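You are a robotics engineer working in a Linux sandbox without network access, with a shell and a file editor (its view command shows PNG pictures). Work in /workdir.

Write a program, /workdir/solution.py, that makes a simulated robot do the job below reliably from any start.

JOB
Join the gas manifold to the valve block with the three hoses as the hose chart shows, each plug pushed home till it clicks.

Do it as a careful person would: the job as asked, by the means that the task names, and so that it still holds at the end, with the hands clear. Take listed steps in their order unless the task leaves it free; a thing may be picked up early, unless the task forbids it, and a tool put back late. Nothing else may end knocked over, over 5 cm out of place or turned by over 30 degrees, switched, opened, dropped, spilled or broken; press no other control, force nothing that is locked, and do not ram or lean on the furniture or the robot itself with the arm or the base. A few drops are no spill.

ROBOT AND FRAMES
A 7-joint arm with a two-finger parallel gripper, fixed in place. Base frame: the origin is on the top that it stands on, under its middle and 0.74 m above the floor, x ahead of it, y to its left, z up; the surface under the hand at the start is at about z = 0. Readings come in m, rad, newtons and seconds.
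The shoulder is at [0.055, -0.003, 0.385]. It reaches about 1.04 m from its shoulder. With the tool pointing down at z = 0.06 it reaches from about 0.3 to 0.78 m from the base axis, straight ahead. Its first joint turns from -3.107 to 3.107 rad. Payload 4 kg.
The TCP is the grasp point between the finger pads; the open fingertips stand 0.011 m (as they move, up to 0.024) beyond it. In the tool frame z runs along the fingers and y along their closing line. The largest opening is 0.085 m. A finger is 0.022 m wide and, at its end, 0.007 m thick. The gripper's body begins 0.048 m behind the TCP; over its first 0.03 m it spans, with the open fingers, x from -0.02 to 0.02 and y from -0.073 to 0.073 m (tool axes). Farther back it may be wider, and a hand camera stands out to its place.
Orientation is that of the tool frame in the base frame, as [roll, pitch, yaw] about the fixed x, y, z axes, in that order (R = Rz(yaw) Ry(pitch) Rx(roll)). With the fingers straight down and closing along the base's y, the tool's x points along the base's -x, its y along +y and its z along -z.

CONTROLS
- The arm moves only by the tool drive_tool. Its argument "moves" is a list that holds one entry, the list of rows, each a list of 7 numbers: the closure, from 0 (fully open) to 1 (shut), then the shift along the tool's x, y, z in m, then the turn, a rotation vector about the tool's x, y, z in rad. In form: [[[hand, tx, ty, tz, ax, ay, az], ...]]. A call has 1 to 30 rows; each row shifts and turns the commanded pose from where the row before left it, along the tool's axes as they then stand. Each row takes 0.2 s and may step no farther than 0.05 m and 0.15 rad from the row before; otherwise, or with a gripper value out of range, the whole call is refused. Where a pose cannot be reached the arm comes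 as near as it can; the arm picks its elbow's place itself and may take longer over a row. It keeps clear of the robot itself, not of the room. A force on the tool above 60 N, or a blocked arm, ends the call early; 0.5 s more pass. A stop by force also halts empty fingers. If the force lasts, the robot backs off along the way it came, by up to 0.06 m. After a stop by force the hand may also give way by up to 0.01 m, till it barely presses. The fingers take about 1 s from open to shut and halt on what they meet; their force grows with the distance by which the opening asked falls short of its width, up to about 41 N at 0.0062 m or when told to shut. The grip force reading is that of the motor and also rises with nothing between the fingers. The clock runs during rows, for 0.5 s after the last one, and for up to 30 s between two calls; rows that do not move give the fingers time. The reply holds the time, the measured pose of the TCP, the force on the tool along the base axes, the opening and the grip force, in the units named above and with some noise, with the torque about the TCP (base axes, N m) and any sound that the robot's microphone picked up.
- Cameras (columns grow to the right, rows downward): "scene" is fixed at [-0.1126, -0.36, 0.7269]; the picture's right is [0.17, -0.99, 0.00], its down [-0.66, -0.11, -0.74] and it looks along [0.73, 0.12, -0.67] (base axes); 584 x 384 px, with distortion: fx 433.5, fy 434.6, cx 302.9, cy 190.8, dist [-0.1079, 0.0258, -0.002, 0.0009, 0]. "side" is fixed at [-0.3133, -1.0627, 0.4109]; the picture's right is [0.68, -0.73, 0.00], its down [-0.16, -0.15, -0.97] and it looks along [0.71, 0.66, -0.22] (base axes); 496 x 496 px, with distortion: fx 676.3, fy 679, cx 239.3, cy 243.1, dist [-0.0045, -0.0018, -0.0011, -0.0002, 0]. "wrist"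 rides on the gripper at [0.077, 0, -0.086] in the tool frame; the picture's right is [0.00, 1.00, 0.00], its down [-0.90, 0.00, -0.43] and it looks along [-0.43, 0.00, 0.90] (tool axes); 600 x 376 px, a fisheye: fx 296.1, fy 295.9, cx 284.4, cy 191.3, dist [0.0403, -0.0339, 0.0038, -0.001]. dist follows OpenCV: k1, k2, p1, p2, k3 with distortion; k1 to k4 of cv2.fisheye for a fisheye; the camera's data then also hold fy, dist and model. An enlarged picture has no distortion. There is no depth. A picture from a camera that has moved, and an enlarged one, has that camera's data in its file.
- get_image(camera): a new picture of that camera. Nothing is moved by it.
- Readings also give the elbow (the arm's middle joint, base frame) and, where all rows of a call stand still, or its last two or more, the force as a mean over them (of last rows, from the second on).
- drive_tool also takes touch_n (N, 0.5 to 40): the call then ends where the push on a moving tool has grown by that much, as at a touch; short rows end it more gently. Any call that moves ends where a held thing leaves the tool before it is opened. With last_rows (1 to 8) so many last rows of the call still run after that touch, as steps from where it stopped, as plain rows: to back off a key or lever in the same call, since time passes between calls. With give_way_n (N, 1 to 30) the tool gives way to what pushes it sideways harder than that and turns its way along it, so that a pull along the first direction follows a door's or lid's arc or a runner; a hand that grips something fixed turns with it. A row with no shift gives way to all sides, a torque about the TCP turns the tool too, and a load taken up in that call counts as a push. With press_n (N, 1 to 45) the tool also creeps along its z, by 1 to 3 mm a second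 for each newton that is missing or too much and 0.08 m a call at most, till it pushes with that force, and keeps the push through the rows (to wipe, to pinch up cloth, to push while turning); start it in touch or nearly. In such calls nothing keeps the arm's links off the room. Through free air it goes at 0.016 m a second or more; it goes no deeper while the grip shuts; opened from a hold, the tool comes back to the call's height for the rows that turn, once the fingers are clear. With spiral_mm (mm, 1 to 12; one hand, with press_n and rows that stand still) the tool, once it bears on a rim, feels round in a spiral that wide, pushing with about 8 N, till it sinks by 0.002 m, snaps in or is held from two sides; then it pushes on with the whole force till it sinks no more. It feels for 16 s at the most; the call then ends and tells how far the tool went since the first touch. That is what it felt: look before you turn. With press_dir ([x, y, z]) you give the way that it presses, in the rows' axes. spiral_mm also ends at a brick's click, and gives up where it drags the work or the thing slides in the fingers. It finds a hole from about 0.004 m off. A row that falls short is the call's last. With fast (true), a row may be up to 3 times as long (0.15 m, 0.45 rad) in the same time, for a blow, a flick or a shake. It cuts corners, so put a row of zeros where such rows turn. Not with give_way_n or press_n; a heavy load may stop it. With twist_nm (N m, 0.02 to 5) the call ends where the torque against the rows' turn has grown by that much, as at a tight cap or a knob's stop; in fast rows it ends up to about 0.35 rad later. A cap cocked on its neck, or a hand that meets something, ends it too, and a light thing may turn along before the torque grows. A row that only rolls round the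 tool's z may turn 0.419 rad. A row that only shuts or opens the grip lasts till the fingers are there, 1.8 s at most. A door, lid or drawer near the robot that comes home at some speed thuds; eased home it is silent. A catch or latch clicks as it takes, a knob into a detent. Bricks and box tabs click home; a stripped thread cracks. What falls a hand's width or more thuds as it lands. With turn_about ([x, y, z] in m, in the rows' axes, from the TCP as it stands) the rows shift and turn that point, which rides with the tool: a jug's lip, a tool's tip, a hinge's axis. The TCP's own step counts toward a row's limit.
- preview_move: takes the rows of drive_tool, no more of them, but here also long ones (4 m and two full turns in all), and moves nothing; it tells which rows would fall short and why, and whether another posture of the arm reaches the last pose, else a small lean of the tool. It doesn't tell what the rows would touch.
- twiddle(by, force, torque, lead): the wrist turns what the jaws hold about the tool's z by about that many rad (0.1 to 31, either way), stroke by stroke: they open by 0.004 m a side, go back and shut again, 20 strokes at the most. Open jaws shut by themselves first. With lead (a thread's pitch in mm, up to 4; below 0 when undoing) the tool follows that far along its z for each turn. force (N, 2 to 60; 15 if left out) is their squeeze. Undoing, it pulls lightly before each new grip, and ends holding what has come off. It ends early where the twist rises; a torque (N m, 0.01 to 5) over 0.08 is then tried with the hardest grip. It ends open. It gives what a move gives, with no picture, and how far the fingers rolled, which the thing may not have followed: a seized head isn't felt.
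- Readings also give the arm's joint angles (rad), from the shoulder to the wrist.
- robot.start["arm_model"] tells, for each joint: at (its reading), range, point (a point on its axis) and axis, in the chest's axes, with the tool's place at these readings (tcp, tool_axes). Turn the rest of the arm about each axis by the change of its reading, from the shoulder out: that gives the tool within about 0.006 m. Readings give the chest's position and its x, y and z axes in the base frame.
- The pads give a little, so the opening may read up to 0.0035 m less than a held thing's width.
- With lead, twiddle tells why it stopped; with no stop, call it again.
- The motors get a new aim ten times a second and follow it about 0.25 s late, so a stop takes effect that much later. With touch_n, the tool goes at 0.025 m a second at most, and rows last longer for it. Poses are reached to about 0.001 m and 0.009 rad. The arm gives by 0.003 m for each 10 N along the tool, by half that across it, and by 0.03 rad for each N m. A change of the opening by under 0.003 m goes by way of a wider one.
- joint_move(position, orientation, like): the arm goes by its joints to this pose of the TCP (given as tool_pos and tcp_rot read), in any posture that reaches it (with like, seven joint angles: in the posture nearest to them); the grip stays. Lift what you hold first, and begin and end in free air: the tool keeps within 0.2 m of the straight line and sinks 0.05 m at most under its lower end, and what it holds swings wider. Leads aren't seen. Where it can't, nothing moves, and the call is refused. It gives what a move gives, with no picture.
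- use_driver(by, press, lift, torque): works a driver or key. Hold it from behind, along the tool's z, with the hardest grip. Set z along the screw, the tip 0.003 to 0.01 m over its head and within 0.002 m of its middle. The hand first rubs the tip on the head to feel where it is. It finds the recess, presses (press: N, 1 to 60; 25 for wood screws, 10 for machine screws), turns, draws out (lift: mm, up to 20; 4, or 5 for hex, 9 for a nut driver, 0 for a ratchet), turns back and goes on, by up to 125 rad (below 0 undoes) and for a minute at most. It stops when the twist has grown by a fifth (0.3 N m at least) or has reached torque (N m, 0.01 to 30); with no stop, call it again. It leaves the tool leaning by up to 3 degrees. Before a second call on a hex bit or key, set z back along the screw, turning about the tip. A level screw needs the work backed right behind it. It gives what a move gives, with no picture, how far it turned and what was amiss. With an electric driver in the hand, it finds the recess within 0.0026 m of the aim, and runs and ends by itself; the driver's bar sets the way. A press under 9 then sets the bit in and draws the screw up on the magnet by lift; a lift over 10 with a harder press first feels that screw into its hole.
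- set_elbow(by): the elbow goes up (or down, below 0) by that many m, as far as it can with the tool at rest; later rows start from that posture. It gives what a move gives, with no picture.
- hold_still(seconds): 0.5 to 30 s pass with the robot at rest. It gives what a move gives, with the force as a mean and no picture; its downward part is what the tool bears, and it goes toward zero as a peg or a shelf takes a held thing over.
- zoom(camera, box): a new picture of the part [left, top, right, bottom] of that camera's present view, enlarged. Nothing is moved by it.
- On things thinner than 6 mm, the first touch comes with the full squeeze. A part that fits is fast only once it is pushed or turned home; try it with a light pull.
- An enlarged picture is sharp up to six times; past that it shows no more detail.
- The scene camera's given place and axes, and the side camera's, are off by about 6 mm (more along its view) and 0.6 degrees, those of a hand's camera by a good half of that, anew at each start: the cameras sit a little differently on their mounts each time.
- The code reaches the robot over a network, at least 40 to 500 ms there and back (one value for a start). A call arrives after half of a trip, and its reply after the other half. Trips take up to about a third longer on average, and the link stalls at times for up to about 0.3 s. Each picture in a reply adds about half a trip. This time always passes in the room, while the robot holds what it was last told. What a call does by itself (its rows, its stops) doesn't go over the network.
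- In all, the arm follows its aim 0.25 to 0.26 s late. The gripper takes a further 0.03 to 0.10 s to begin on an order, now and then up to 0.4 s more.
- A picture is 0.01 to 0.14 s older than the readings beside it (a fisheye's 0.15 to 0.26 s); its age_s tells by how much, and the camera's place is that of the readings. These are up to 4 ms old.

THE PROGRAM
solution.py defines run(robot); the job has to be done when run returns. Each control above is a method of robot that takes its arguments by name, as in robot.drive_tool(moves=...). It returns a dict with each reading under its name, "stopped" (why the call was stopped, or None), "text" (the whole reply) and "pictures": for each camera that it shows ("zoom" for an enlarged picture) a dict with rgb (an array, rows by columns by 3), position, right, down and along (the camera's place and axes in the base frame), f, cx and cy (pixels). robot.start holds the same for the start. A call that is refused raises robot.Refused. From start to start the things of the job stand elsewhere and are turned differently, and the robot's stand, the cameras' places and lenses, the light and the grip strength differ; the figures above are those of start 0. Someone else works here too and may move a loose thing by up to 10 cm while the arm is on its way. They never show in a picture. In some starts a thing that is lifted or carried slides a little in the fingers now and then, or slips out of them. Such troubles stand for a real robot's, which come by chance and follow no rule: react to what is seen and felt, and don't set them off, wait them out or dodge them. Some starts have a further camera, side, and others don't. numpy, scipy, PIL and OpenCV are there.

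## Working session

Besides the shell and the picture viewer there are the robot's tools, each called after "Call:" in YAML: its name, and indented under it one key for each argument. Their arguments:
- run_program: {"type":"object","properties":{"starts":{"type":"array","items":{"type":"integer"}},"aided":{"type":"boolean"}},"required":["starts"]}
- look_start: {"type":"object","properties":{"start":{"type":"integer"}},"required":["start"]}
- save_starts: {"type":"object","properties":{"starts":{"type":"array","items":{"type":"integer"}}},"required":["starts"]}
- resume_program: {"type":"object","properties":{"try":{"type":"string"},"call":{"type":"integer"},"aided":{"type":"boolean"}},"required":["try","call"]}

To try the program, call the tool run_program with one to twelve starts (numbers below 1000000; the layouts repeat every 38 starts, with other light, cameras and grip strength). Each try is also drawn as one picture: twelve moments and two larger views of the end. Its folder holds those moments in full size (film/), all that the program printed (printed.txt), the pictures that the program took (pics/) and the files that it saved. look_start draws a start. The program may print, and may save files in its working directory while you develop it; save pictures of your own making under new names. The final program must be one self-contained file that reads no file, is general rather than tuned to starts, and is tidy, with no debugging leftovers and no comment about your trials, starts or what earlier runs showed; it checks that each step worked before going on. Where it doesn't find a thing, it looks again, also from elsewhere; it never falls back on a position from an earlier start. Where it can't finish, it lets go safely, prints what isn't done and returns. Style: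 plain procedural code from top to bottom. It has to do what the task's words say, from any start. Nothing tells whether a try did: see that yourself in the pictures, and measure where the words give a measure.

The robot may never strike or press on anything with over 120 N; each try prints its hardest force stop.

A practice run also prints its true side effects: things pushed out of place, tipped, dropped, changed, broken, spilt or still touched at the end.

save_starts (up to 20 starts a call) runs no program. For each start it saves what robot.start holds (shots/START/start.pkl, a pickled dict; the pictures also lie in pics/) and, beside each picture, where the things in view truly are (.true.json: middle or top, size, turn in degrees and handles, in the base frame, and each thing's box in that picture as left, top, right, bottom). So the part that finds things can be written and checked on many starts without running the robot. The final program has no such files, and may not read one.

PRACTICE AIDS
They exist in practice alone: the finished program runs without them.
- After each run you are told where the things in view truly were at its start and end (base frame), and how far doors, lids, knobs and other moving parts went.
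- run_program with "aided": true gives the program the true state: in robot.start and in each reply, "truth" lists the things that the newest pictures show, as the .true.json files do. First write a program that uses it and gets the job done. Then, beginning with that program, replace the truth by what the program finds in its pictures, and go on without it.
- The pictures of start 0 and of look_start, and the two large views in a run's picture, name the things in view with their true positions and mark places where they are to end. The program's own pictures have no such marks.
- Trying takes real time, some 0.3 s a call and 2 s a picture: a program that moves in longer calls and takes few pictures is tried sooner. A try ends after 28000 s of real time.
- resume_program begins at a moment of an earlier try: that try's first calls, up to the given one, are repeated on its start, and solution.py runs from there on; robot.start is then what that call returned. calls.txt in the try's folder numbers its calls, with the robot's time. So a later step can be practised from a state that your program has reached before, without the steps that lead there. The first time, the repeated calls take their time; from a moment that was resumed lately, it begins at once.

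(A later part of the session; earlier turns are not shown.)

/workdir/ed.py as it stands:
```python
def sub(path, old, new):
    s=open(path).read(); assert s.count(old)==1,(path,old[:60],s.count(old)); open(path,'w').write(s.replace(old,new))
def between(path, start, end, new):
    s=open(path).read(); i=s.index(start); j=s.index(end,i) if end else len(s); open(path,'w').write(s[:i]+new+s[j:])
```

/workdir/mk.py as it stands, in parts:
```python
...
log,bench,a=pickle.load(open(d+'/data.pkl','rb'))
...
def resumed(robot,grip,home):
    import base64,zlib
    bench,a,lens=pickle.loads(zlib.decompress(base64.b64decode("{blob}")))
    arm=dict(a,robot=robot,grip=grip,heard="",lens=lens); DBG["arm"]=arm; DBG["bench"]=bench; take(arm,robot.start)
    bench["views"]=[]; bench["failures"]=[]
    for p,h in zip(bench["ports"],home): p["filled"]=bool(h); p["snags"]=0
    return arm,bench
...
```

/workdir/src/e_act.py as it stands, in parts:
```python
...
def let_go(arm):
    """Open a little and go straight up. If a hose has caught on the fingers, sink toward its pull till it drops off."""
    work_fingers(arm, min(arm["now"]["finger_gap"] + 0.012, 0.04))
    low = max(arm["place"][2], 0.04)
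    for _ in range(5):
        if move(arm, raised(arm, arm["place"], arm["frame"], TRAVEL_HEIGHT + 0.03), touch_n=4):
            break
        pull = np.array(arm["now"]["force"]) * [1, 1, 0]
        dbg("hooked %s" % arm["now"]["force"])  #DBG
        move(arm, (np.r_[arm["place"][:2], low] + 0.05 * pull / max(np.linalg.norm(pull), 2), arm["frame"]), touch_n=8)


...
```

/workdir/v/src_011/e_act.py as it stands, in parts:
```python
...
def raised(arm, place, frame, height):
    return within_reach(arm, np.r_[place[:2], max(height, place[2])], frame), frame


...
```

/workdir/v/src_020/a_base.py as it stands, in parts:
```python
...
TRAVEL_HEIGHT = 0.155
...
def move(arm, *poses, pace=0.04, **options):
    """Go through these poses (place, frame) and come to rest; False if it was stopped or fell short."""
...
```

```bash
cd /workdir && cat src/b_blocks.py src/c_plugs.py
```

```text
# ---------------------------------------------------------------- finding the ports

def green_places(arm, pictures):
    """Where the pictures show something green of the valve block's size, the likeliest first."""
    found = []
    for picture in pictures.values():
        view = as_view(picture)
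        mask = cv2.morphologyEx(np.uint8(colour_maps(view["rgb"])["green"] > 0.5), cv2.MORPH_OPEN, np.ones((3, 3)))
        mask = cv2.morphologyEx(mask, cv2.MORPH_CLOSE, np.ones((7, 7)))
        _, _, stats, middles = cv2.connectedComponentsWithStats(mask)
        for pixels, middle in zip(stats[1:, cv2.CC_STAT_AREA], middles[1:]):
            place = at_height(view, middle, 0.7 * BLOCK_HEIGHT)
            area = pixels * np.sum((place - view["eye"]) ** 2) / view["focal"].prod()
            if 0.002 < area < 0.05 and 0.3 < np.linalg.norm(place[:2]) < 0.95:
                found.append((area, place))
    return [place for _, place in sorted(found, key=lambda entry: -entry[0])]


def rings_in(view):
    """The brass rings with a dark hole: (place at the ports' height, whether on the dark green block)."""
    rings, colours = [], cv2.GaussianBlur(view["rgb"], (0, 0), 0.7)
    span = int(4 * RING_RADIUS * view["focal"][0] / (view["eye"][2] - PORT_HEIGHT))
    warmth = cv2.morphologyEx(np.log((colours[..., 0] + 8) / (colours[..., 2] + 8)), cv2.MORPH_TOPHAT, np.ones((span, span)))
    for level in (0.3, 0.5, 0.7):
        for outline in cv2.findContours(np.uint8(warmth > level), cv2.RETR_LIST, cv2.CHAIN_APPROX_NONE)[0]:
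            if len(outline) < 16:
                continue
            middle, (short, long), _ = cv2.fitEllipse(outline)
            place = at_height(view, middle, PORT_HEIGHT)
            width = long * np.linalg.norm(place - view["eye"]) / view["focal"][0]
            oval = cv2.contourArea(outline) > 0.9 * np.pi / 4 * short * long
            if oval and 1.6 < width / RING_RADIUS < 3.4:
                hole, ring, around = (np.median(sample(colours, middle + scale * (outline[:, 0] - middle))[:, 0])
                                      for scale in (0.1, 0.7, 1.4))
                if hole < 0.8 * ring and all(np.linalg.norm(place - other) > RING_RADIUS for other, _ in rings):
                    rings.append((place, around < 0.7 * ring))
    return rings


def blocks_in(view):
    """Each block with three rings in a row in this view, as [x, y, z of its middle port, heading into it]."""
    blocks, rings = {}, rings_in(view)
    for name in PORTS:
        places = [place for place, on_green in rings if on_green == (name == "valve block")]
        for left, middle, right in itertools.permutations(places, 3):
            heading = np.arctan2(right[0] - left[0], left[1] - right[1])
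            if (abs(np.linalg.norm(right - left) - 2 * PORT_PITCH) < 0.012
                    and np.linalg.norm((left + right) / 2 - middle) < 0.005
                    and (middle - view["eye"]) @ ahead(heading) > 0):
                blocks[name] = np.r_[middle, heading]
    return blocks


def search_for_blocks(arm, pictures):
    """Look at whatever is green from several sides; if that shows no ports, look all over the bench."""
    blocks = {}
    for side in (None, 0.0, 0.8, -0.8):
        if side is not None:
            place = arm["shoulder"] * [1, 1, 0] + 0.5 * ahead(side) + HIGH * UP
            go_upright(arm, place, tool_frame(side + np.pi / 2))
            pictures = {camera: arm["robot"].get_image(camera=camera)["pictures"][camera] for camera in pictures}
        for place in green_places(arm, pictures)[:2]:
            outward = bearing(arm, place)
            for swing, back in ((0.0, 0.13), (0.45, 0.2), (-0.45, 0.06)):
                target = place - back * ahead(outward)
                go_upright(arm, *viewpoint(arm, target, outward + np.pi / 2 + swing, 0.9, 0.5, lean=0.1))
                blocks.update(blocks_in(look(arm, target, 0.56)))
                if len(blocks) == len(PORTS):
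                    return blocks
    return None


def ports_of(block):
    return block[:3] + np.outer([1, 0, -1], PORT_PITCH * left_of(block[3]))


def ring_pixel(view, place, heading):
    """The pixel of a ring's middle, from its outer edge as seen square on; None unless it is whole."""
    angles, radii = np.linspace(0, 2 * np.pi, 48, endpoint=False), np.linspace(0.0085, 0.0165, 41)
    spokes = np.outer(np.cos(angles), left_of(heading)) + np.outer(np.sin(angles), UP)
    colours = cv2.GaussianBlur(view["rgb"], (0, 0), 1.0)
    for _ in range(3):
        profiles = sample(colours, project(view, place + spokes[:, None] * radii[:, None]))
        inside, outside = np.median(profiles[:, :5], axis=1), np.median(profiles[:, -5:], axis=1)
        contrast = (inside - outside)[:, None]
        share = np.sum((profiles - outside[:, None]) * contrast, axis=2) / (np.sum(contrast ** 2, axis=2) + 1e-6)
        edge = radii[0] + np.trapezoid(np.clip(share, 0, 1), radii, axis=1)
        terms = np.c_[np.cos(angles), np.sin(angles), np.ones(len(angles))]
        circle = np.linalg.lstsq(terms, edge, rcond=None)[0]
        place = place + circle[0] * left_of(heading) + circle[1] * UP
    whole = np.std(edge - terms @ circle) < 0.0004 and abs(circle[2] - RING_RADIUS) < 0.002
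    return project(view, place) if whole else None


def measure_blocks(arm, blocks):
    """Measure both blocks from near by, and with them how the hand camera sits on its mount."""
    sightings = []
    for name, angles in (("valve block", ((0.2, 0.95), (-0.6, 0.6), (-0.2, 0.8), (0.0, 0.6))),
                         ("manifold", ((-0.5, 0.95), (0.6, 0.6), (0.2, 0.8), (0.0, 0.6)))):
        good_views = 0
        for swing, dip in angles:
            block = blocks[name]
            travel(arm, *viewpoint(arm, block[:3], block[3] + swing, dip, 0.17 + 0.055 / np.sin(dip) ** 2))
            view = look(arm, block[:3], 0.17)
            seen = blocks_in(view).get(name)
            pixels = [] if seen is None else [ring_pixel(view, port, seen[3]) for port in ports_of(seen)]
            if pixels and all(pixel is not None for pixel in pixels):
                sightings.append((name, view, np.array(pixels)))
                good_views += 1
            if good_views == 2:
                break
        else:
            return None

    def misses(guess):
        placed = dict(zip(PORTS, guess[6:].reshape(2, 4)))
        pixels = [project(remounted(view, guess[:6]), ports_of(placed[name])) - seen for name, view, seen in sightings]
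        heights = guess[[8, 12]] - PORT_HEIGHT
        return np.r_[np.ravel(pixels) / 0.4, guess[:3] / [0.004, 0.004, 0.008], guess[3:6] / 0.006, heights / 0.0003]

    fit = least_squares(misses, np.r_[np.zeros(6), blocks["manifold"], blocks["valve block"]], x_scale=0.001)
    open("log.txt","a").write("cal %s %s %s\n" % ((fit.x[:3] * 1000).round(1), np.degrees(fit.x[3:6]).round(2), np.sqrt(np.mean(fit.fun ** 2)).round(2)))  #DBG
    if np.sqrt(np.mean(fit.fun ** 2)) > 5:
        return None
    arm["mount"] = fit.x[:6]
    return dict(zip(PORTS, fit.x[6:].reshape(2, 4)))


def lay_out(blocks):
    """The ports with the colour that the chart gives each, and boxes (place, heading, low, high) round what stands there."""
    colours = {name: colour for colour, names in CHART.items() for name in names}
    ports = [{"name": name, "colour": colours[name], "place": place, "heading": block[3], "filled": False, "home": False,
              "snags": 0}
             for label, block in blocks.items() for name, place in zip(PORTS[label], ports_of(block))]
    (left, left_heading), (right, heading) = [(block[:3] * [1, 1, 0], block[3]) for block in blocks.values()]
    middle = (left + right) / 2
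    boxes = [(left, left_heading, (0, -0.09, -1), (0.08, 0.09, BLOCK_HEIGHT)),
             (left, left_heading, (0.025, -0.08, -1), (0.08, 0.08, KNOB_HEIGHT)),
             (right, heading, (0, -0.145, -1), (0.08, 0.09, BLOCK_HEIGHT)),
             (right, heading, (0.03, -0.13, -1), (0.08, 0.075, KNOB_HEIGHT)),
             (right, heading, (-0.022, -0.117, -1), (0, -0.103, 0.052)),  # the vent
             (middle, heading, (0.11, -0.3, -1), (0.4, 0.3, 0.2)),  # the chart, which leans back
             (middle, heading, (0.16, -0.3, -1), (0.4, 0.3, 0.34)),
             (np.zeros(3), 0.0, (-0.13, -0.22, -1), (0.13, 0.22, 0.12))]  # the robot's stand
    return {"ports": ports, "boxes": boxes, "middle": middle, "heading": heading, "views": [], "plugs": [],
            "failures": [], "cleared": []}


def clearance(boxes, points):
    """How far the nearest of the points is from the boxes; below zero inside one."""
    gaps = []
    for place, heading, low, high in boxes:
        local = (points - place) @ turn(heading * UP)
        gaps.append(np.maximum(low - local, local - high).max(axis=-1).min())
    return min(gaps)


def hand_clearance(bench, place, frame, opening):
    plugs = [(port["place"], port["heading"], (-0.048, -BODY_RADIUS, -1), (0, BODY_RADIUS, BODY_RADIUS))
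             for port in bench["ports"] if port["filled"]]
    return clearance(bench["boxes"] + plugs, place + hand_points(opening) @ frame.T)


def look_from(arm, bench, target, heading, dip, distance, lean, size):
    """Go to a viewpoint, or as near to it as the blocks and the chart allow, and look."""
    place, frame = viewpoint(arm, target, heading, dip, distance, lean)
    for _ in range(20):
        if hand_clearance(bench, place, frame, OPENING) > 0.008:
            break
        place = within_reach(arm, place + 0.005 * UP - 0.01 * ahead(bench["heading"]), frame)
    travel(arm, place, frame)
    return look(arm, target, size)


# ---------------------------------------------------------------- finding the plugs

def likeness(view, colour, guesses):
    """How much the view looks like a level plug at each guess [x, y, heading], from 0 to 1."""
    x, y, cos, sin = guesses[:, :1], guesses[:, 1:2], np.cos(guesses[:, 2:]), np.sin(guesses[:, 2:])

    def seen(name, along_mm, across_mm):
        along, across = grid(along_mm, across_mm).T / 1000
        points = np.broadcast_arrays(x + cos * along - sin * across, y + sin * along + cos * across, RESTING_HEIGHT)
        return sample(view["maps"][name], project(view, np.stack(points, axis=-1))).mean(axis=1)

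    body = seen(colour, (-10, -5, 0, 5, 10), (-7.5, 0, 7.5))
    beside = (seen(colour, (-9, 0, 9), (-15, 15)) + seen(colour, (-23, 23), (-10, 10))) / 2
    nose = np.minimum(1, 2 * seen("brass", (19, 22, 25), (-1.5, 1.5)))
    ferrule = np.minimum(1, 1.5 * seen("brass", (-16, -20), (-3, 0, 3)))
    hose = seen(colour, (-28, -33, -38), (0,))
    beyond = seen(colour, (33, 38), (-2, 2))
    return body ** 2 * (1 - beside) * (0.2 + 0.4 * nose + 0.4 * ferrule) * (0.6 + 0.4 * hose) * (1 - 0.4 * beyond)


def plugs_in(view, colour, around, radius):
    """The plugs of a colour that lie within a radius of a place, the clearest first."""
    steps = np.arange(-radius, radius, 0.003)
    cells = np.c_[around[:2] + grid(steps, steps), np.full(len(steps) ** 2, RESTING_HEIGHT)]
    tinted, brass = (sample(view["maps"][name], project(view, cells)).reshape(len(steps), -1) for name in (colour, "brass"))
    hopeful = (cv2.blur(tinted, (5, 5)) > 0.6) & (cv2.dilate(brass, np.ones((15, 15))) > 0.4)
    guesses = np.array([[x, y, heading] for x, y, _ in cells[hopeful.ravel()] for heading in np.arange(0, 6.28, 0.175)])
    plugs = []
    scores = likeness(view, colour, guesses) if len(guesses) else np.zeros(1)
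    while scores.max() > 0.12:
        near = guesses[scores.argmax()] + grid(*[np.linspace(-0.003, 0.003, 7)] * 2, np.linspace(-0.2, 0.2, 11))
        fine = likeness(view, colour, near)
        x, y, heading = np.average(near, axis=0, weights=(fine / fine.max()) ** 40)
        plugs.append({"colour": colour, "centre": np.array([x, y, RESTING_HEIGHT]), "axes": turn(heading * UP),
                      "likeness": fine.max()})
        scores[np.linalg.norm(guesses[:, :2] - [x, y], axis=1) < 0.02] = 0
    return [plug for plug in plugs if plug["likeness"] > 0.2]


def inside_plug(points):
    """Whether points, in the plug's own axes, are within it or its hose."""
    along, across, up = np.moveaxis(points, -1, 0)
    corner = np.maximum(abs(up) / 0.866, abs(across) + abs(up) * 0.577)
    radius = np.interp(along, [FERRULE_END - 1e-4, FERRULE_END, -BODY_HALF, BODY_HALF, NOSE_END, NOSE_END + 1e-4],
                       [HOSE_RADIUS, *FERRULE_RADII[::-1], NOSE_RADIUS, NOSE_RADIUS, 0])
    return ((abs(along) < BODY_HALF) & (corner < BODY_RADIUS - 0.0002)) | (np.hypot(across, up) < radius - 0.0003)


def visible_edges(eye):
    """Short pieces of the plug's edges and outline that show from the eye, all in the plug's axes."""
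    def circle(along, radius, count):
        angles = np.linspace(0, 2 * np.pi, count + 1)
        return np.c_[np.full(count + 1, along), radius * np.cos(angles), radius * np.sin(angles)]

    back, front = circle(-BODY_HALF, BODY_RADIUS, 6), circle(BODY_HALF, BODY_RADIUS, 6)
    side = np.array([0, -eye[2], eye[1]]) / np.hypot(eye[1], eye[2])
    lines = list(zip(back[1:], front[1:]))
    for rim in (back, front, circle(-BODY_HALF, FERRULE_RADII[0], 18), circle(FERRULE_END, FERRULE_RADII[1], 12)):
        lines += zip(rim, rim[1:])
    tip = circle(NOSE_END - 0.0006, NOSE_RADIUS - 0.0003, 18)
    lines += [(first, second) for first, second in zip(tip, tip[1:]) if (first + second)[1:] @ eye[1:] > 0] * 2
    for way in (side, -side):
        lines += [([-BODY_HALF, 0, 0] + FERRULE_RADII[0] * way, [FERRULE_END, 0, 0] + FERRULE_RADII[1] * way),
                  ([BODY_HALF, 0, 0] + NOSE_RADIUS * way, [NOSE_END - 0.001, 0, 0] + NOSE_RADIUS * way)]
    pieces = []
    for first, second in lines:
        marks = np.linspace(first, second, 2 + int(np.linalg.norm(second - first) / 0.0016))
        pieces += zip(marks, marks[1:])
    pieces = np.array(pieces)
    middles = pieces.mean(axis=1, keepdims=True)
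    hidden = inside_plug(middles + np.linspace(0.001, 0.04, 60)[:, None] * eye / np.linalg.norm(eye)).any(axis=1)
    return pieces[~hidden]


def edge_maps(view, pixel_size):
    """The edges of a picture by direction, faint ones counting nearly as much as strong ones."""
    shades = cv2.GaussianBlur(np.log(view["rgb"] + 20), (0, 0), max(0.8, 0.00025 / pixel_size))
    down, right = np.gradient(shades, pixel_size, axis=(0, 1))
    tensor = np.stack([np.sum(first * second, axis=2) for first, second in ((right, right), (right, down), (down, down))], -1)
    strength = np.sqrt(tensor[..., :1] + tensor[..., 2:]) + 1e-6
    return np.float32(tensor / (strength * (strength + 150)))


def fitted(view, plug, spread):
    """The plug moved till its edges lie on the picture's; spread is its likely shift and turn in its own axes."""
    pixel_size = ((plug["centre"] - view["eye"]) @ view["axes"][:, 2]) / view["focal"][0]
    edges, chance = edge_maps(view, pixel_size), np.random.default_rng(0)
    change, scatter = np.zeros(6), np.diag(np.square(spread))
    for blur in (0.0012, 0.0009, 0.0006, 0.0004, 0.0003, 0.0002, 0.0001, 0.0001):
        centre, axes = plug["centre"] + plug["axes"] @ change[:3], plug["axes"] @ turn(change[3:])
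        pieces = visible_edges((view["eye"] - centre) @ axes)
        run_x, run_y = np.diff(project(view, centre + pieces @ axes.T), axis=1)[:, 0].T
        across = np.c_[run_y ** 2 - run_x ** 2, -4 * run_x * run_y, run_x ** 2 - run_y ** 2] / np.hypot(run_x, run_y)[:, None]
        tries = chance.multivariate_normal(change, scatter, 1200)
        points = tries[:, None, :3] + pieces.mean(axis=1) @ turn(tries[:, 3:]).transpose(0, 2, 1)
        found = sample(cv2.GaussianBlur(edges, (0, 0), blur / pixel_size), project(view, plug["centre"] + points @ plug["axes"].T))
        scores = np.maximum(0, np.sum(found * across, axis=2)).sum(axis=1) / np.hypot(run_x, run_y).sum()
        best = tries[np.argsort(0.004 * np.sum((tries / spread) ** 2, axis=1) - scores / scores.max())[:60]]
        change, scatter = best.mean(axis=0), 1.5 * np.cov(best.T)
    return dict(plug, centre=plug["centre"] + plug["axes"] @ change[:3], axes=plug["axes"] @ turn(change[3:]), fit=scores.max())


def fitted_any_roll(view, plug, spread):
    rolled = [dict(plug, axes=plug["axes"] @ turn([roll, 0, 0])) for roll in np.radians([0, 15, 30, -15])]
    return max((fitted(view, guess, spread) for guess in rolled), key=lambda found: found["fit"])


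def open_ports(bench, colour):
    return [port for port in bench["ports"] if port["colour"] == colour and not port["filled"]]


def seated(port, out=0.0):
    """The plug that belongs in a port, as it is when it stands this far out of it."""
    return {"colour": port["colour"], "centre": port["place"] - (BODY_HALF + out) * ahead(port["heading"]),
            "axes": turn(port["heading"] * UP)}


def pair_up(bench, plugs):
    """Give each plug its port, and its partner at the hose's other end. Of two, the left one goes to the manifold."""
    for plug in plugs:
        partners = [other for other in plugs if other["colour"] == plug["colour"] and other is not plug]
        divide = partners[0]["centre"] if partners else bench["middle"]
        plug["port"] = open_ports(bench, plug["colour"])[0 if (plug["centre"] - divide) @ left_of(bench["heading"]) > 0 else -1]
        partners += [seated(port) for port in bench["ports"] if port["colour"] == plug["colour"] and port is not plug["port"]]
        plug["partner"] = partners[0]


def is_loose(plug):
    return "port" in plug


def on_bench(view, place):
    """Whether wood shows round a place."""
    return sample(view["maps"]["wood"], project(view, place + 0.03 * ahead(np.linspace(0, 2 * np.pi, 24)))).mean() > 0.2


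def loose_plugs_in(bench, view, colour, around, radius):
    """The plugs in a view, without what is only a block or a plug that is already home."""
    at_home = [at_height(view, project(view, seated(port)["centre"]), RESTING_HEIGHT)
               for port in bench["ports"] if port["filled"] and port["colour"] == colour]
    return [plug for plug in plugs_in(view, colour, around, radius)
            if on_bench(view, plug["centre"]) and clearance(bench["boxes"][:4], np.linspace(plug["centre"], view["eye"], 60)) > 0
            and all(np.linalg.norm(plug["centre"] - place) > 0.02 for place in at_home)]


def survey(arm, bench):
    """Look over the bench, from further places while some are missing, for the plugs that are still loose."""
    heading, seen = bench["heading"], []
    bench["views"] = []
    set_opening(arm, OPENING)
    nearer = 1 if (arm["place"] - bench["middle"]) @ left_of(heading) > 0 else -1
    for aside, out in ((0.13 * nearer, 0.14), (-0.13 * nearer, 0.14), (0, 0.06), (0.3, 0.02), (0, 0.3), (-0.3, 0.05)):
        target = bench["middle"] + aside * left_of(heading) - out * ahead(heading)
        view = look_from(arm, bench, target, heading, 1.52, 0.38, -0.3, 0.47)
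        bench["views"].append(view)
        plugs = []
        for colour in CHART:
            for plug in loose_plugs_in(bench, view, colour, target, 0.33):
                seen.append(dict(plug, view=view, merit=plug["likeness"] - np.linalg.norm((plug["centre"] - view["eye"])[:2])))
            distinct = []
            for plug in sorted(seen, key=lambda plug: -plug["merit"]):
                if plug["colour"] == colour and all(apart(plug["centre"], other["centre"]) > 0.024 for other in distinct):
                    distinct.append(plug)
            plugs += distinct[:len(open_ports(bench, colour))]
        if len(bench["views"]) > 1 and sum(plug["likeness"] > 0.5 for plug in plugs) == sum(not port["filled"] for port in bench["ports"]):
            break
    pair_up(bench, plugs)
    bench["plugs"] = plugs


def look_down(arm, bench, plug, behind=0.02, size=0.22):
    set_opening(arm, OPENING)
    target = plug["centre"] - behind * ahead(pointing(plug))
    return look_from(arm, bench, target, pointing(plug), np.pi / 2 + 0.08, 0.14 + size / 2, -0.3, size)


def look_closely(arm, bench, plug):
    """The plug as seen from straight above, with that view; None if it isn't there."""
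    view = look_down(arm, bench, plug)
    for guess in loose_plugs_in(bench, view, plug["colour"], plug["centre"], 0.025)[:1]:
        found, flipped = (fitted_any_roll(view, dict(guess, axes=guess["axes"] @ turn(end * UP)), (0.002, 0.0015, 0.0005, 0.08, 0.04, 0.06))
                          for end in (0, np.pi))
        dbg("close l%.2f %.2f/%.2f" % (guess["likeness"], found["fit"], flipped["fit"]), view, found)  #DBG
        if flipped["fit"] > found["fit"] + 0.15 * guess["likeness"]:
            found = flipped
        if found["fit"] > 0.4:
            return {**plug, **found, "view": view}
        if guess["likeness"] > 0.4:
            return {**plug, **guess, "view": view, "fit": found["fit"]}
    return None


def hose_behind(plug, length):
    """Places along the hose from the plug on, also where it runs under others, each with the heading toward the plug."""
    view = plug["view"]
    scale = view["focal"][0] / view["eye"][2]
    slender = cv2.morphologyEx(view["maps"][plug["colour"]], cv2.MORPH_TOPHAT, np.ones((int(0.013 * scale),) * 2))
    hoses = np.max([view["maps"][colour] for colour in CHART], axis=0)
    doubt = ramp(cv2.GaussianBlur(np.maximum(slender, 0.4 * hoses), (0, 0), 0.0015 * scale), 0.85, 0)
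    start = plug["centre"] + FERRULE_END * ahead(pointing(plug))
    courses, scores = np.array([[[start[0], start[1], RESTING_HEIGHT - HOSE_RADIUS, pointing(plug)]]]), np.zeros(1)
    best, best_score, bends = courses[0], 0.0, np.linspace(-0.3, 0.3, 13)
    while 0.006 * courses.shape[1] < length and scores[0] > best_score - 2:
        headings = courses[:, -1, 3:] + bends
        places = courses[:, -1:, :3] - 0.006 * ahead(headings)
        totals = (scores[:, None] + 0.5 - sample(doubt, project(view, places)) - 5 * bends ** 2).ravel()
        ends, order = np.dstack([places, headings]).reshape(-1, 4), np.argsort(-totals)
        distinct = np.unique(np.round(ends[order] / [0.001, 0.001, 1, 0.05]), axis=0, return_index=True)[1]
        kept = order[np.sort(distinct)[:300]]
        courses, scores = np.concatenate([courses[kept // len(bends)], ends[kept, None]], axis=1), totals[kept]
        if sample(np.ones_like(doubt), project(view, courses[0, -1:, :3])) < 1:
            break
        if scores[0] > best_score:
            best, best_score = courses[0], scores[0]
    return [(entry[:3], entry[3]) for entry in best[1:]]


def hidden_end(arm, bench, colour):
    """Follow a hose from a known end to where it goes out of sight; a stand-in for the plug that must be there."""
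    loose = [plug for plug in bench["plugs"] if plug["colour"] == colour]
    known = [seated(port) for port in bench["ports"] if port["colour"] == colour and port["filled"]] + loose
    if not known:
        return None
    set_opening(arm, OPENING)
    target = (bench["middle"] + known[0]["centre"] * [1, 1, 0]) / 2 - 0.13 * ahead(bench["heading"])
    view = look_from(arm, bench, target, bench["heading"], np.pi / 2, 0.46, -0.4, 0.7)
    ferrule = at_height(view, project(view, known[0]["centre"] + FERRULE_END * known[0]["axes"][:, 0]), RESTING_HEIGHT)
    course = hose_behind(dict(known[0], centre=ferrule - FERRULE_END * known[0]["axes"][:, 0], view=view), 0.45)
    course = list(itertools.takewhile(lambda entry: on_bench(view, entry[0]) and clearance(bench["boxes"], entry[0][None]) > 0.01,
                                      course[10:]))
    dbg("course %d" % len(course), view, course=course)  #DBG
    if len(course) < 12:
        return None
    place, heading = course[-3]
    stand_in = {"colour": colour, "centre": place + FERRULE_END * ahead(heading), "axes": turn((heading + np.pi) * UP), "fit": 0}
    pair_up(bench, [stand_in] + [plug for plug in loose if plug is known[0]])
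    return stand_in
```

```bash
cd /workdir && cat build.py summ.py mk.py v/b1.py src/z_dbg.py
```

```text
import glob,sys,re
parts=sorted(glob.glob('/workdir/src/[a-y]_*.py'))
s="".join(open(f).read() for f in parts)
if len(sys.argv)>1 and sys.argv[1]=='final':
    s="".join(l for l in s.splitlines(True) if '#DBG' not in l)
else:
    s+=open('/workdir/src/z_dbg.py').read()
open('/workdir/solution.py','w').write(s)
compile(s,'solution.py','exec'); print(len(s.splitlines()),'lines')
import sys,glob,re,os
for d in sorted(glob.glob(f'runs/{sys.argv[1]}_start*'),key=lambda d:int(d.split('start')[1])):
    if len(sys.argv)>2 and d.split('start')[1] not in sys.argv[2:]: continue
    if not os.path.exists(d+'/log.txt'): print(d,'no log'); continue
    out=[]
    for l in open(d+'/log.txt'):
        w=l.split(); uv=re.search(r'uv\((\S+) (\S+)\) h(\S+)',l); uv='(%.2f,%.2f,%s)'%(float(uv[1]),float(uv[2]),uv[3]) if uv else ''
        if w[0]=='cal': continue
        if w[1]=='take': out.append(f'{w[2][:3]}>{w[4][:3]}{uv}')
        elif w[1]=='park': out.append(f'PARK@{w[0]}:{w[4][:3]}{uv}')
        elif w[1]=='clear': out.append(f'to{uv}c{w[3]}')
        elif w[1]=='shift': out.append(f'SHIFT@{w[0]}:{w[6][:3]}{uv}o{w[5]}')
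        elif w[1]=='failed:': out.append(f'FAILED@{w[0]}[{w[3]} {w[5]}]')
        elif w[1]=='hooked': out.append('HOOKED@'+w[0])
        elif w[1]=='hose': out.append('NOHOSE')
        elif w[1]=='contorted': out.append(f'cont@{w[0]}')
        elif w[1]=='course': out.append('COURSE'+w[2])
        elif w[1]=='push' and w[4]=='False': out.append(f'NOCLICK{w[6]}')
        elif w[1]=='port' and (float(w[5])>=1 or float(w[11])<0.4): out.append(f'out{w[5]}/{w[11]}')
        elif w[1]=='*':
            if 'pop' in l: out.append('POP@'+w[0])
            if 'thud' in l: out.append('THUD@'+w[0])
            if 'short' in l: out.append('short@'+w[0])
            if '60' in l.split('|')[1] or 'block' in l: out.append('HARD@'+w[0])
            elif 'changed by' in l: out.append('touch@'+w[0])
    print(d[5:],' '.join(out))
"""python3 mk.py runs/NNN_startS body.py : a practice solution that goes on from a resumed moment with that try's bench."""
import sys,pickle,base64,glob,subprocess
from dev import *
d,body=sys.argv[1:3]
log,bench,a=pickle.load(open(d+'/data.pkl','rb'))
s=int(d.split('start')[1])
st=pickle.load(open(f'shots/{s}/start.pkl','rb'))
lens=as_view(st['pictures']['wrist']); fr=Rotation.from_euler('xyz',st['tcp_rot']).as_matrix()
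lens=dict(lens,axes=fr.T@lens['axes'],rgb=np.zeros(lens['rgb'].shape,np.uint8))
import zlib
blob=base64.b64encode(zlib.compress(pickle.dumps((bench,a,lens)))).decode()
src=build()+open('src/z_dbg.py').read()+f'''
def resumed(robot,grip,home):
    import base64,zlib
    bench,a,lens=pickle.loads(zlib.decompress(base64.b64decode("{blob}")))
    arm=dict(a,robot=robot,grip=grip,heard="",lens=lens); DBG["arm"]=arm; DBG["bench"]=bench; take(arm,robot.start)
    bench["views"]=[]; bench["failures"]=[]
    for p,h in zip(bench["ports"],home): p["filled"]=bool(h); p["snags"]=0
    return arm,bench
'''+open(body).read()
open('solution.py','w').write(src); compile(src,'s','exec')
def snap(arm,tag):
    ims=[]
    for cam in ("wrist","scene"):
        im=np.ascontiguousarray(np.uint8(arm["robot"].get_image(camera=cam)["pictures"][cam]["rgb"])[:,:,::-1]) if cam=="wrist" else np.ascontiguousarray(np.uint8(arm["robot"].zoom(camera=cam,box=BOX)["pictures"]["zoom"]["rgb"])[:,:,::-1])
        ims.append(cv2.resize(im,(600,376)))
    DBG["k"]=DBG.get("k",0)+1
    im=np.vstack(ims); cv2.putText(im,tag+" uv %.3f %.3f z %.3f h%.0f"%(*_uv(arm["place"]),arm["place"][2],np.degrees(wrap(heading_of(arm["frame"])-DBG["bench"]["heading"]))),(5,50),0,0.7,(0,0,255),2)
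    cv2.imwrite("e%02d.jpg"%DBG["k"],im)
BOX=[130,80,370,230]
def run(robot):
    global BOX
    arm,bench=resumed(robot,0.5,[1,1,1,1,0,1])
    sc=as_view(robot.get_image(camera="scene")["pictures"]["scene"]); c=project(sc,bench["middle"]-0.1*ahead(bench["heading"])+0.03*UP)
    BOX=[int(c[0]-104),int(c[1]-65),int(c[0]+104),int(c[1]+65)]
    plugs=survey(arm,bench); plug=look_closely(arm,bench,plugs[0]); plug["port"]=bench["ports"][4]
    grip=grip_for_shifting(arm,bench,plug); print(_uv(grip["spot"]),_uv(plug["centre"]))
    hover(arm,grip); come_down(arm,grip); print(work_fingers(arm,0.002)); snap(arm,"gripped")
    hold=to_tool(arm,plug); back=grip["spot"]-plug["centre"]
    move(arm,(arm["place"]+0.04*back/np.linalg.norm(back)+0.015*UP,arm["frame"]),touch_n=6); snap(arm,"drawn")
    plug=to_base(arm,hold); place,frame=clear_pose(arm,bench,plug); print("aim",_uv(place+frame@hold["centre"]))
    nose = frame @ arm["frame"].T @ plug["axes"][:, 0] * [1, 1, 0]
    move(arm,raised(arm,arm["place"],arm["frame"],CARRY_HEIGHT),touch_n=6); snap(arm,"lifted")
    move(arm,raised(arm,place+0.015*nose,frame,CARRY_HEIGHT),touch_n=6); snap(arm,"carried")
    move(arm,(place+0.015*nose+0.02*UP,frame),touch_n=6); snap(arm,"low")
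    move(arm,(place,frame),touch_n=6); snap(arm,"down")
    work_fingers(arm,0.018); snap(arm,"open")
    let_go(arm); snap(arm,"up")


import pickle, time
DBG={"n":0,"log":[],"ims":[]}
def _uv(p):
    b=DBG["bench"]; d=p-b["middle"]; return -d@left_of(b["heading"]), -d@ahead(b["heading"])
def dbg(tag,view=None,plug=None,expected=None,grip=None,course=None):
    arm=DBG["arm"]; line="%.0f %s"%(arm["now"]["time_s"],tag)
    if plug is not None:
        line+=" %s uv(%.3f %.3f) h%.0f fit %.2f"%(plug["colour"],*_uv(plug["centre"]),np.degrees(wrap(pointing(plug)-DBG["bench"]["heading"])),plug.get("fit",0))
    if expected is not None:
        e=(plug["centre"]-expected["centre"])@expected["axes"]*1000
        r=np.degrees(Rotation.from_matrix(expected["axes"].T@plug["axes"]).as_rotvec())
        line+=" d(%.1f %.1f %.1f) r(%.0f %.0f %.0f) gap %.4f"%(*e,*r,arm["now"]["finger_gap"])
    if view is not None:
        DBG["n"]+=1; line+=" #%d"%DBG["n"]
        im=np.ascontiguousarray(np.uint8(view["rgb"])[:,:,::-1])
        if plug is not None:
            pieces=visible_edges((view["eye"]-plug["centre"])@plug["axes"])
            cv2.polylines(im,list(np.int32(project(view,plug["centre"]+pieces@plug["axes"].T)*16)),False,(0,0,255),1,cv2.LINE_AA,4)
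        for p,_ in course or []: cv2.circle(im,tuple(np.int32(project(view,p)).tolist()),2,(0,255,0),-1)
        if grip is not None:
            for s in (1,-1):
                q=np.array([[x,s*y,FINGERTIP] for x,y in ((-.011,grip["opening"]/2),(.011,grip["opening"]/2),(.011,grip["opening"]/2+.008),(-.011,grip["opening"]/2+.008))])
                cv2.polylines(im,[np.int32(project(view,grip["place"]+q@grip["frame"].T))],True,(0,255,0),1)
        cv2.putText(im,"%d %s"%(DBG["n"],tag[:28]),(5,24),0,0.8,(0,0,255),2)
        cv2.imwrite("d%03d.jpg"%DBG["n"],im)
        slim=lambda d: None if d is None else {k:v for k,v in d.items() if k not in("view","maps","rgb","partner")}
        DBG["log"].append((DBG["n"],tag,slim(view),slim(plug),slim(expected),slim(grip),arm["now"]["time_s"]))
    DBG.setdefault("lines",[]).append(line)
    open("log.txt","a").write(line+"\n")
def dbg_survey(arm,bench,plugs):
    us,vs=np.meshgrid(np.arange(-0.4,0.4,0.001),np.arange(-0.1,0.4,0.001))
    cells=bench["middle"]-us[...,None]*left_of(bench["heading"])-vs[...,None]*ahead(bench["heading"])+0.009*UP
    im=np.zeros(us.shape+(3,),np.uint8); best=np.full(us.shape,9.0)
    for v in bench["views"]:
        px=project(v,cells); d=np.linalg.norm((cells-v["eye"])[...,:2],axis=-1)
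        ok=(px>0).all(-1)&(px<599).all(-1)&(d<best); im[ok]=sample(v["rgb"],px)[ok][:,::-1]; best[ok]=d[ok]
    words=[]
    for p in plugs:
        u,v=_uv(p["centre"]); t=_uv(p["centre"]+0.035*p["axes"][:,0]); P=lambda u,v:(int((u+.4)*1000),int((v+.1)*1000))
        cv2.arrowedLine(im,P(u,v),P(*t),(0,0,255),1); c=drawback(arm,bench,p)
        cv2.putText(im,"%.1f"%c,P(u+.012,v),0,0.5,(0,0,255),1)
        words.append("%s(%.2f %.2f) l%.2f c%.1f"%(p["colour"][:3],u,v,p["likeness"],c))
    DBG["ims"].append(im); cv2.imwrite("s%02d.jpg"%len(DBG["ims"]),im)
    DBG["log"].append((0,"survey",[{k:x for k,x in v.items() if k not in("maps","rgb")} for v in bench["views"]],[p["filled"] for p in bench["ports"]],arm["now"]["time_s"]))
    pickle.dump((DBG["log"],{k:v for k,v in bench.items() if k not in("views","plugs")},{k:v for k,v in arm.items() if k in("mount","shoulder")}),open("data.pkl","wb"))
    dbg("survey %d (%d views) "%(len(DBG["ims"]),len(bench["views"]))+" ".join(words))
def dbg_end():
    L=DBG["lines"]; c=lambda w:sum(w in l for l in L)
    print("takes",c(" take "),"failed",c("failed"),"parks",c(" park "),"shifts",c(" shift "),"pushes",c(" push "),"surveys",c(" survey "),"contorted",c("contorted"),"port looks",c(" port "))

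def dbg_reply(r):
    t=r.get("text","")
    open("replies.txt","a").write("%.1f p%s f%s g%.4f j%s | %s | %s\n"%(r["time_s"],np.round(r["tool_pos"],3).tolist(),np.round(r["force"],0).tolist(),r["finger_gap"],np.round(r["joint angles"],2).tolist(),r.get("heard",""),r.get("stopped")))
    if r.get("heard") or "short" in t or (r.get("stopped") and "sank" not in r["stopped"]):
        open("log.txt","a").write("   %.0f * %s | %s | f%.0f %s\n"%(r["time_s"],r.get("heard",""),str(r.get("stopped"))[:70],np.linalg.norm(r["force"]),t[t.find("short")-40:t.find("short")+100].replace("\n"," ") if "short" in t else ""))
```

```bash
cd /workdir && python3 - <<'E'
from ed import *
sub('src/e_act.py','''        if move(arm, raised(arm, arm["place"], arm["frame"], TRAVEL_HEIGHT + 0.03), touch_n=4):
            break
''','''        move(arm, raised(arm, arm["place"], arm["frame"], TRAVEL_HEIGHT + 0.03), touch_n=4)
        if not arm["now"]["stopped"]:
            break
''')
sub('mk.py','''bench["views"]=[]; bench["failures"]=[]''','''bench["views"]=[]; bench["failures"]=[]; bench["plugs"]=[]; bench["cleared"]=[]''')
E
python3 build.py; sed -n 270,290p runs/020_start27/calls.txt | cut -c1-260; grep -n "" runs/020_start27/replies.txt | sed -n 225,262p | cut -c1-230
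```

```text
1319 lines
270 460.4 s drive_tool
271 461.5 s drive_tool
272 464.1 s drive_tool
273 465.8 s drive_tool
274 466.9 s drive_tool
275 468.0 s drive_tool
276 471.8 s drive_tool
277 475.8 s drive_tool
278 479.9 s drive_tool
279 481.1 s drive_tool
280 483.2 s drive_tool
281 485.1 s drive_tool
282 487.7 s drive_tool
283 489.6 s drive_tool
284 489.7 s zoom
285 492.2 s drive_tool
286 493.1 s drive_tool
287 493.3 s zoom
288 495.4 s drive_tool
289 496.3 s drive_tool
290 496.4 s zoom
225:479.9 p[0.588, -0.268, 0.033] f[-0.0, 2.0, 0.0] g0.0054 j[-0.49, 1.12, -0.02, 1.26, 0.03, 0.77, -1.76] |  | None
226:481.1 p[0.588, -0.268, 0.033] f[0.0, 0.0, -1.0] g0.0167 j[-0.49, 1.12, -0.02, 1.26, 0.03, 0.77, -1.76] |  | None
227:483.2 p[0.587, -0.267, 0.06] f[0.0, 1.0, -1.0] g0.0175 j[-0.48, 1.06, -0.02, 1.28, 0.02, 0.81, -1.76] |  | None
228:485.1 p[0.587, -0.257, 0.148] f[-0.0, 13.0, -2.0] g0.0189 j[-0.49, 0.92, -0.05, 1.26, 0.02, 0.98, -1.77] |  | None
229:487.7 p[0.562, -0.187, 0.204] f[9.0, 5.0, -11.0] g0.0714 j[-0.35, 0.65, -0.07, 1.66, 0.22, 0.69, -1.68] |  | stopped in row 8: the force on the tool passed its limit at 60 N (the readings are from after the stop); the commande
230:489.6 p[0.568, -0.183, 0.198] f[7.0, 2.0, -6.0] g0.0830 j[-0.35, 0.66, -0.07, 1.67, 0.22, 0.65, -1.69] |  | None
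231:492.2 p[0.73, -0.199, 0.273] f[-1.0, 0.0, 0.0] g0.0852 j[-0.15, 1.12, 0.03, 0.46, 0.3, 1.57, -1.41] |  | None
232:493.1 p[0.73, -0.199, 0.273] f[-1.0, 0.0, -1.0] g0.0852 j[-0.15, 1.12, 0.03, 0.46, 0.3, 1.57, -1.41] |  | None
233:495.4 p[0.607, -0.111, 0.274] f[0.0, 1.0, 0.0] g0.0852 j[-0.02, 0.68, 0.04, 1.36, 0.31, 1.11, -1.66] |  | None
234:496.3 p[0.608, -0.111, 0.274] f[0.0, 0.0, -0.0] g0.0852 j[-0.02, 0.68, 0.03, 1.35, 0.31, 1.11, -1.66] |  | None
235:499.1 p[0.304, -0.072, 0.276] f[-0.0, 0.0, 0.0] g0.0852 j[0.14, 0.08, 0.06, 2.33, 0.42, 0.8, -1.94] |  | None
236:500.0 p[0.304, -0.072, 0.276] f[-0.0, 0.0, 1.0] g0.0852 j[0.14, 0.08, 0.06, 2.33, 0.42, 0.8, -1.94] |  | None
237:503.4 p[0.607, -0.35, 0.274] f[-1.0, -0.0, -0.0] g0.0852 j[-0.39, 0.82, 0.12, 1.07, 0.2, 1.12, -1.18] |  | None
238:504.3 p[0.607, -0.35, 0.275] f[0.0, -1.0, 0.0] g0.0852 j[-0.39, 0.82, 0.12, 1.08, 0.2, 1.12, -1.18] |  | None
239:507.3 p[0.751, -0.084, 0.274] f[0.0, -0.0, 0.0] g0.0852 j[0.04, 1.1, 0.13, 0.48, 0.18, 1.55, -1.54] |  | None
240:508.1 p[0.751, -0.085, 0.275] f[-0.0, -0.0, -0.0] g0.0852 j[0.04, 1.1, 0.13, 0.48, 0.18, 1.55, -1.54] |  | None
241:510.9 p[0.696, -0.14, 0.153] f[1.0, 1.0, 0.0] g0.0852 j[-0.04, 1.22, 0.22, 0.61, 0.05, 1.48, -2.17] |  | None
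242:511.8 p[0.696, -0.14, 0.153] f[0.0, -1.0, -1.0] g0.0852 j[-0.04, 1.22, 0.22, 0.61, 0.05, 1.48, -2.17] |  | None
243:514.4 p[0.515, -0.18, 0.353] f[-0.0, -1.0, 0.0] g0.0852 j[-0.04, 0.42, 0.14, 1.58, 0.38, 1.11, -1.57] |  | None
244:515.3 p[0.516, -0.18, 0.352] f[-0.0, -1.0, 0.0] g0.0852 j[-0.04, 0.43, 0.14, 1.57, 0.38, 1.11, -1.57] |  | None
245:518.0 p[0.637, -0.211, 0.203] f[-0.0, -1.0, 1.0] g0.0852 j[-0.14, 1.02, 0.23, 0.91, 0.07, 1.36, -2.06] |  | None
246:518.9 p[0.636, -0.211, 0.202] f[1.0, 1.0, -1.0] g0.0852 j[-0.14, 1.02, 0.23, 0.91, 0.07, 1.36, -2.06] |  | None
247:522.2 p[0.609, -0.237, 0.085] f[0.0, 1.0, 0.0] g0.0216 j[-0.38, 1.03, 0.06, 1.26, -0.07, 0.86, -1.86] |  | None
248:523.3 p[0.608, -0.237, 0.09] f[-0.0, 0.0, 1.0] g0.0216 j[-0.38, 1.02, 0.07, 1.26, -0.07, 0.86, -1.86] |  | None
249:526.0 p[0.608, -0.237, 0.046] f[0.0, -0.0, 0.0] g0.0216 j[-0.38, 1.1, 0.06, 1.26, -0.08, 0.79, -1.84] |  | None
250:527.0 p[0.609, -0.237, 0.046] f[-1.0, 0.0, 0.0] g0.0216 j[-0.38, 1.1, 0.06, 1.25, -0.09, 0.8, -1.84] |  | None
251:528.8 p[0.608, -0.237, 0.024] f[-1.0, 0.0, -0.0] g0.0216 j[-0.38, 1.13, 0.07, 1.26, -0.09, 0.75, -1.84] |  | None
252:530.1 p[0.608, -0.237, 0.024] f[-0.0, 0.0, 0.0] g0.0057 j[-0.38, 1.13, 0.07, 1.26, -0.09, 0.75, -1.84] |  | None
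253:532.7 p[0.58, -0.266, 0.041] f[0.0, 0.0, -0.0] g0.0057 j[-0.44, 1.08, 0.07, 1.32, -0.08, 0.74, -1.78] |  | None
254:541.7 p[0.591, -0.195, 0.043] f[1.0, -0.0, -0.0] g0.0057 j[-0.34, 1.05, 0.03, 1.4, -0.04, 0.69, -1.79] |  | None
255:543.5 p[0.581, -0.203, 0.026] f[-0.0, 0.0, 0.0] g0.0057 j[-0.36, 1.07, 0.03, 1.43, -0.04, 0.64, -1.77] |  | None
256:544.6 p[0.581, -0.203, 0.025] f[0.0, 1.0, 0.0] g0.0177 j[-0.36, 1.07, 0.03, 1.43, -0.04, 0.63, -1.77] |  | None
257:546.7 p[0.584, -0.205, 0.056] f[-1.0, -0.0, 0.0] g0.0177 j[-0.36, 1.02, 0.03, 1.43, -0.05, 0.69, -1.76] |  | None
258:548.5 p[0.583, -0.204, 0.156] f[1.0, -0.0, 0.0] g0.0177 j[-0.36, 0.85, 0.03, 1.4, -0.03, 0.88, -1.78] |  | None
259:550.8 p[0.475, -0.189, 0.273] f[-0.0, 0.0, 0.0] g0.0851 j[-0.18, 0.44, 0.08, 1.81, 0.35, 0.84, -1.54] |  | None
260:551.7 p[0.475, -0.189, 0.273] f[-0.0, 1.0, -0.0] g0.0851 j[-0.18, 0.44, 0.08, 1.81, 0.35, 0.85, -1.54] |  | None
261:554.4 p[0.735, -0.192, 0.274] f[0.0, -0.0, -0.0] g0.0851 j[-0.13, 1.07, 0.06, 0.56, 0.24, 1.47, -1.42] |  | None
262:555.3 p[0.735, -0.192, 0.275] f[0.0, 1.0, -0.0] g0.0851 j[-0.13, 1.07, 0.06, 0.56, 0.24, 1.47, -1.42] |  | None
```

```bash
cd /workdir && cat > v/b2.py <<'E'
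def run(robot):
    arm,bench=resumed(robot,0.976,[1,1,1,1,0,1])
    print(arm["place"],arm["now"]["finger_gap"])
    let_go(arm)
    print(arm["place"],arm["now"]["force"])
    im=np.ascontiguousarray(np.uint8(robot.get_image(camera="wrist")["pictures"]["wrist"]["rgb"])[:,:,::-1]); cv2.imwrite("e01.jpg",im)
    print(open("replies.txt").read())
E
python3 mk.py runs/020_start27 v/b2.py
```

```text
(no output)
```

Call:
resume_program:
  try: "020_start27"
  call: 278

```text
start 27: the program ran to its end; ended at 496 s after 5 calls; force stops 0; side effects: none; picture: runs/021_start27/film.png
truly, at the start (base frame, m): blue hose middle [0.893, -0.256, 0.004]; blue plug middle [0.779, -0.167, 0.009], turned 32.0 degrees; blue plug middle [0.864, -0.114, 0.009], turned 32.0 degrees; black hose middle [0.44, -0.302, 0.004]; black plug middle [0.342, -0.196, 0.009], turned 22.0 degrees; black plug middle [0.435, -0.158, 0.009], turned 22.0 degrees; yellow hose middle [0.596, -0.287, 0.004]; yellow plug middle [0.526, -0.161, 0.009], turned 9.0 degrees; yellow plug middle [0.624, -0.145, 0.009], turned 9.0 degrees
truly, at the end (base frame, m): blue hose middle [0.507, -0.251, 0.016]; blue plug middle [0.435, -0.091, 0.045], turned 0.0 degrees; blue plug middle [0.666, -0.175, 0.009], turned -43.0 degrees; black hose middle [0.58, -0.222, 0.023]; black plug middle [0.49, -0.092, 0.045], turned 0.0 degrees; black plug middle [0.67, -0.092, 0.045], turned -1.0 degrees; yellow hose middle [0.663, -0.217, 0.025]; yellow plug middle [0.545, -0.092, 0.045], turned 1.0 degrees; yellow plug middle [0.779, -0.092, 0.045], turned -2.0 degrees; hose chart middle [0.635, 0.146, 0.161], turned -4.0 degrees
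[ 0.5877 -0.2681  0.0326] 0.0057
[ 0.6065 -0.22    0.1845] [-0.2, -0.6, -0.6]
479.9 p[0.588, -0.268, 0.033] f[-0.0, 2.0, 1.0] g0.0057 j[-0.49, 1.12, -0.02, 1.26, 0.03, 0.77, -1.76] |  | None
481.1 p[0.588, -0.268, 0.032] f[0.0, 1.0, 0.0] g0.0170 j[-0.49, 1.12, -0.02, 1.26, 0.03, 0.77, -1.76] |  | None
485.0 p[0.586, -0.265, 0.1] f[1.0, 3.0, -1.0] g0.0175 j[-0.49, 1.0, -0.04, 1.28, 0.03, 0.87, -1.77] |  | stopped in row 3: the force on the tool changed by as much as was asked; the commanded pose now lies on the row's line, as far along as the tool got
489.0 p[0.604, -0.22, 0.039] f[0.0, -1.0, 1.0] g0.0175 j[-0.4, 1.1, -0.02, 1.29, 0.01, 0.76, -1.84] |  | None
495.7 p[0.606, -0.22, 0.184] f[-0.0, -1.0, -1.0] g0.0175 j[-0.4, 0.87, -0.02, 1.24, 0.0, 1.04, -1.84] |  | None
```

```bash
cd /workdir && python3 build.py && cp -r src v/src_022
```

```text
1319 lines
```

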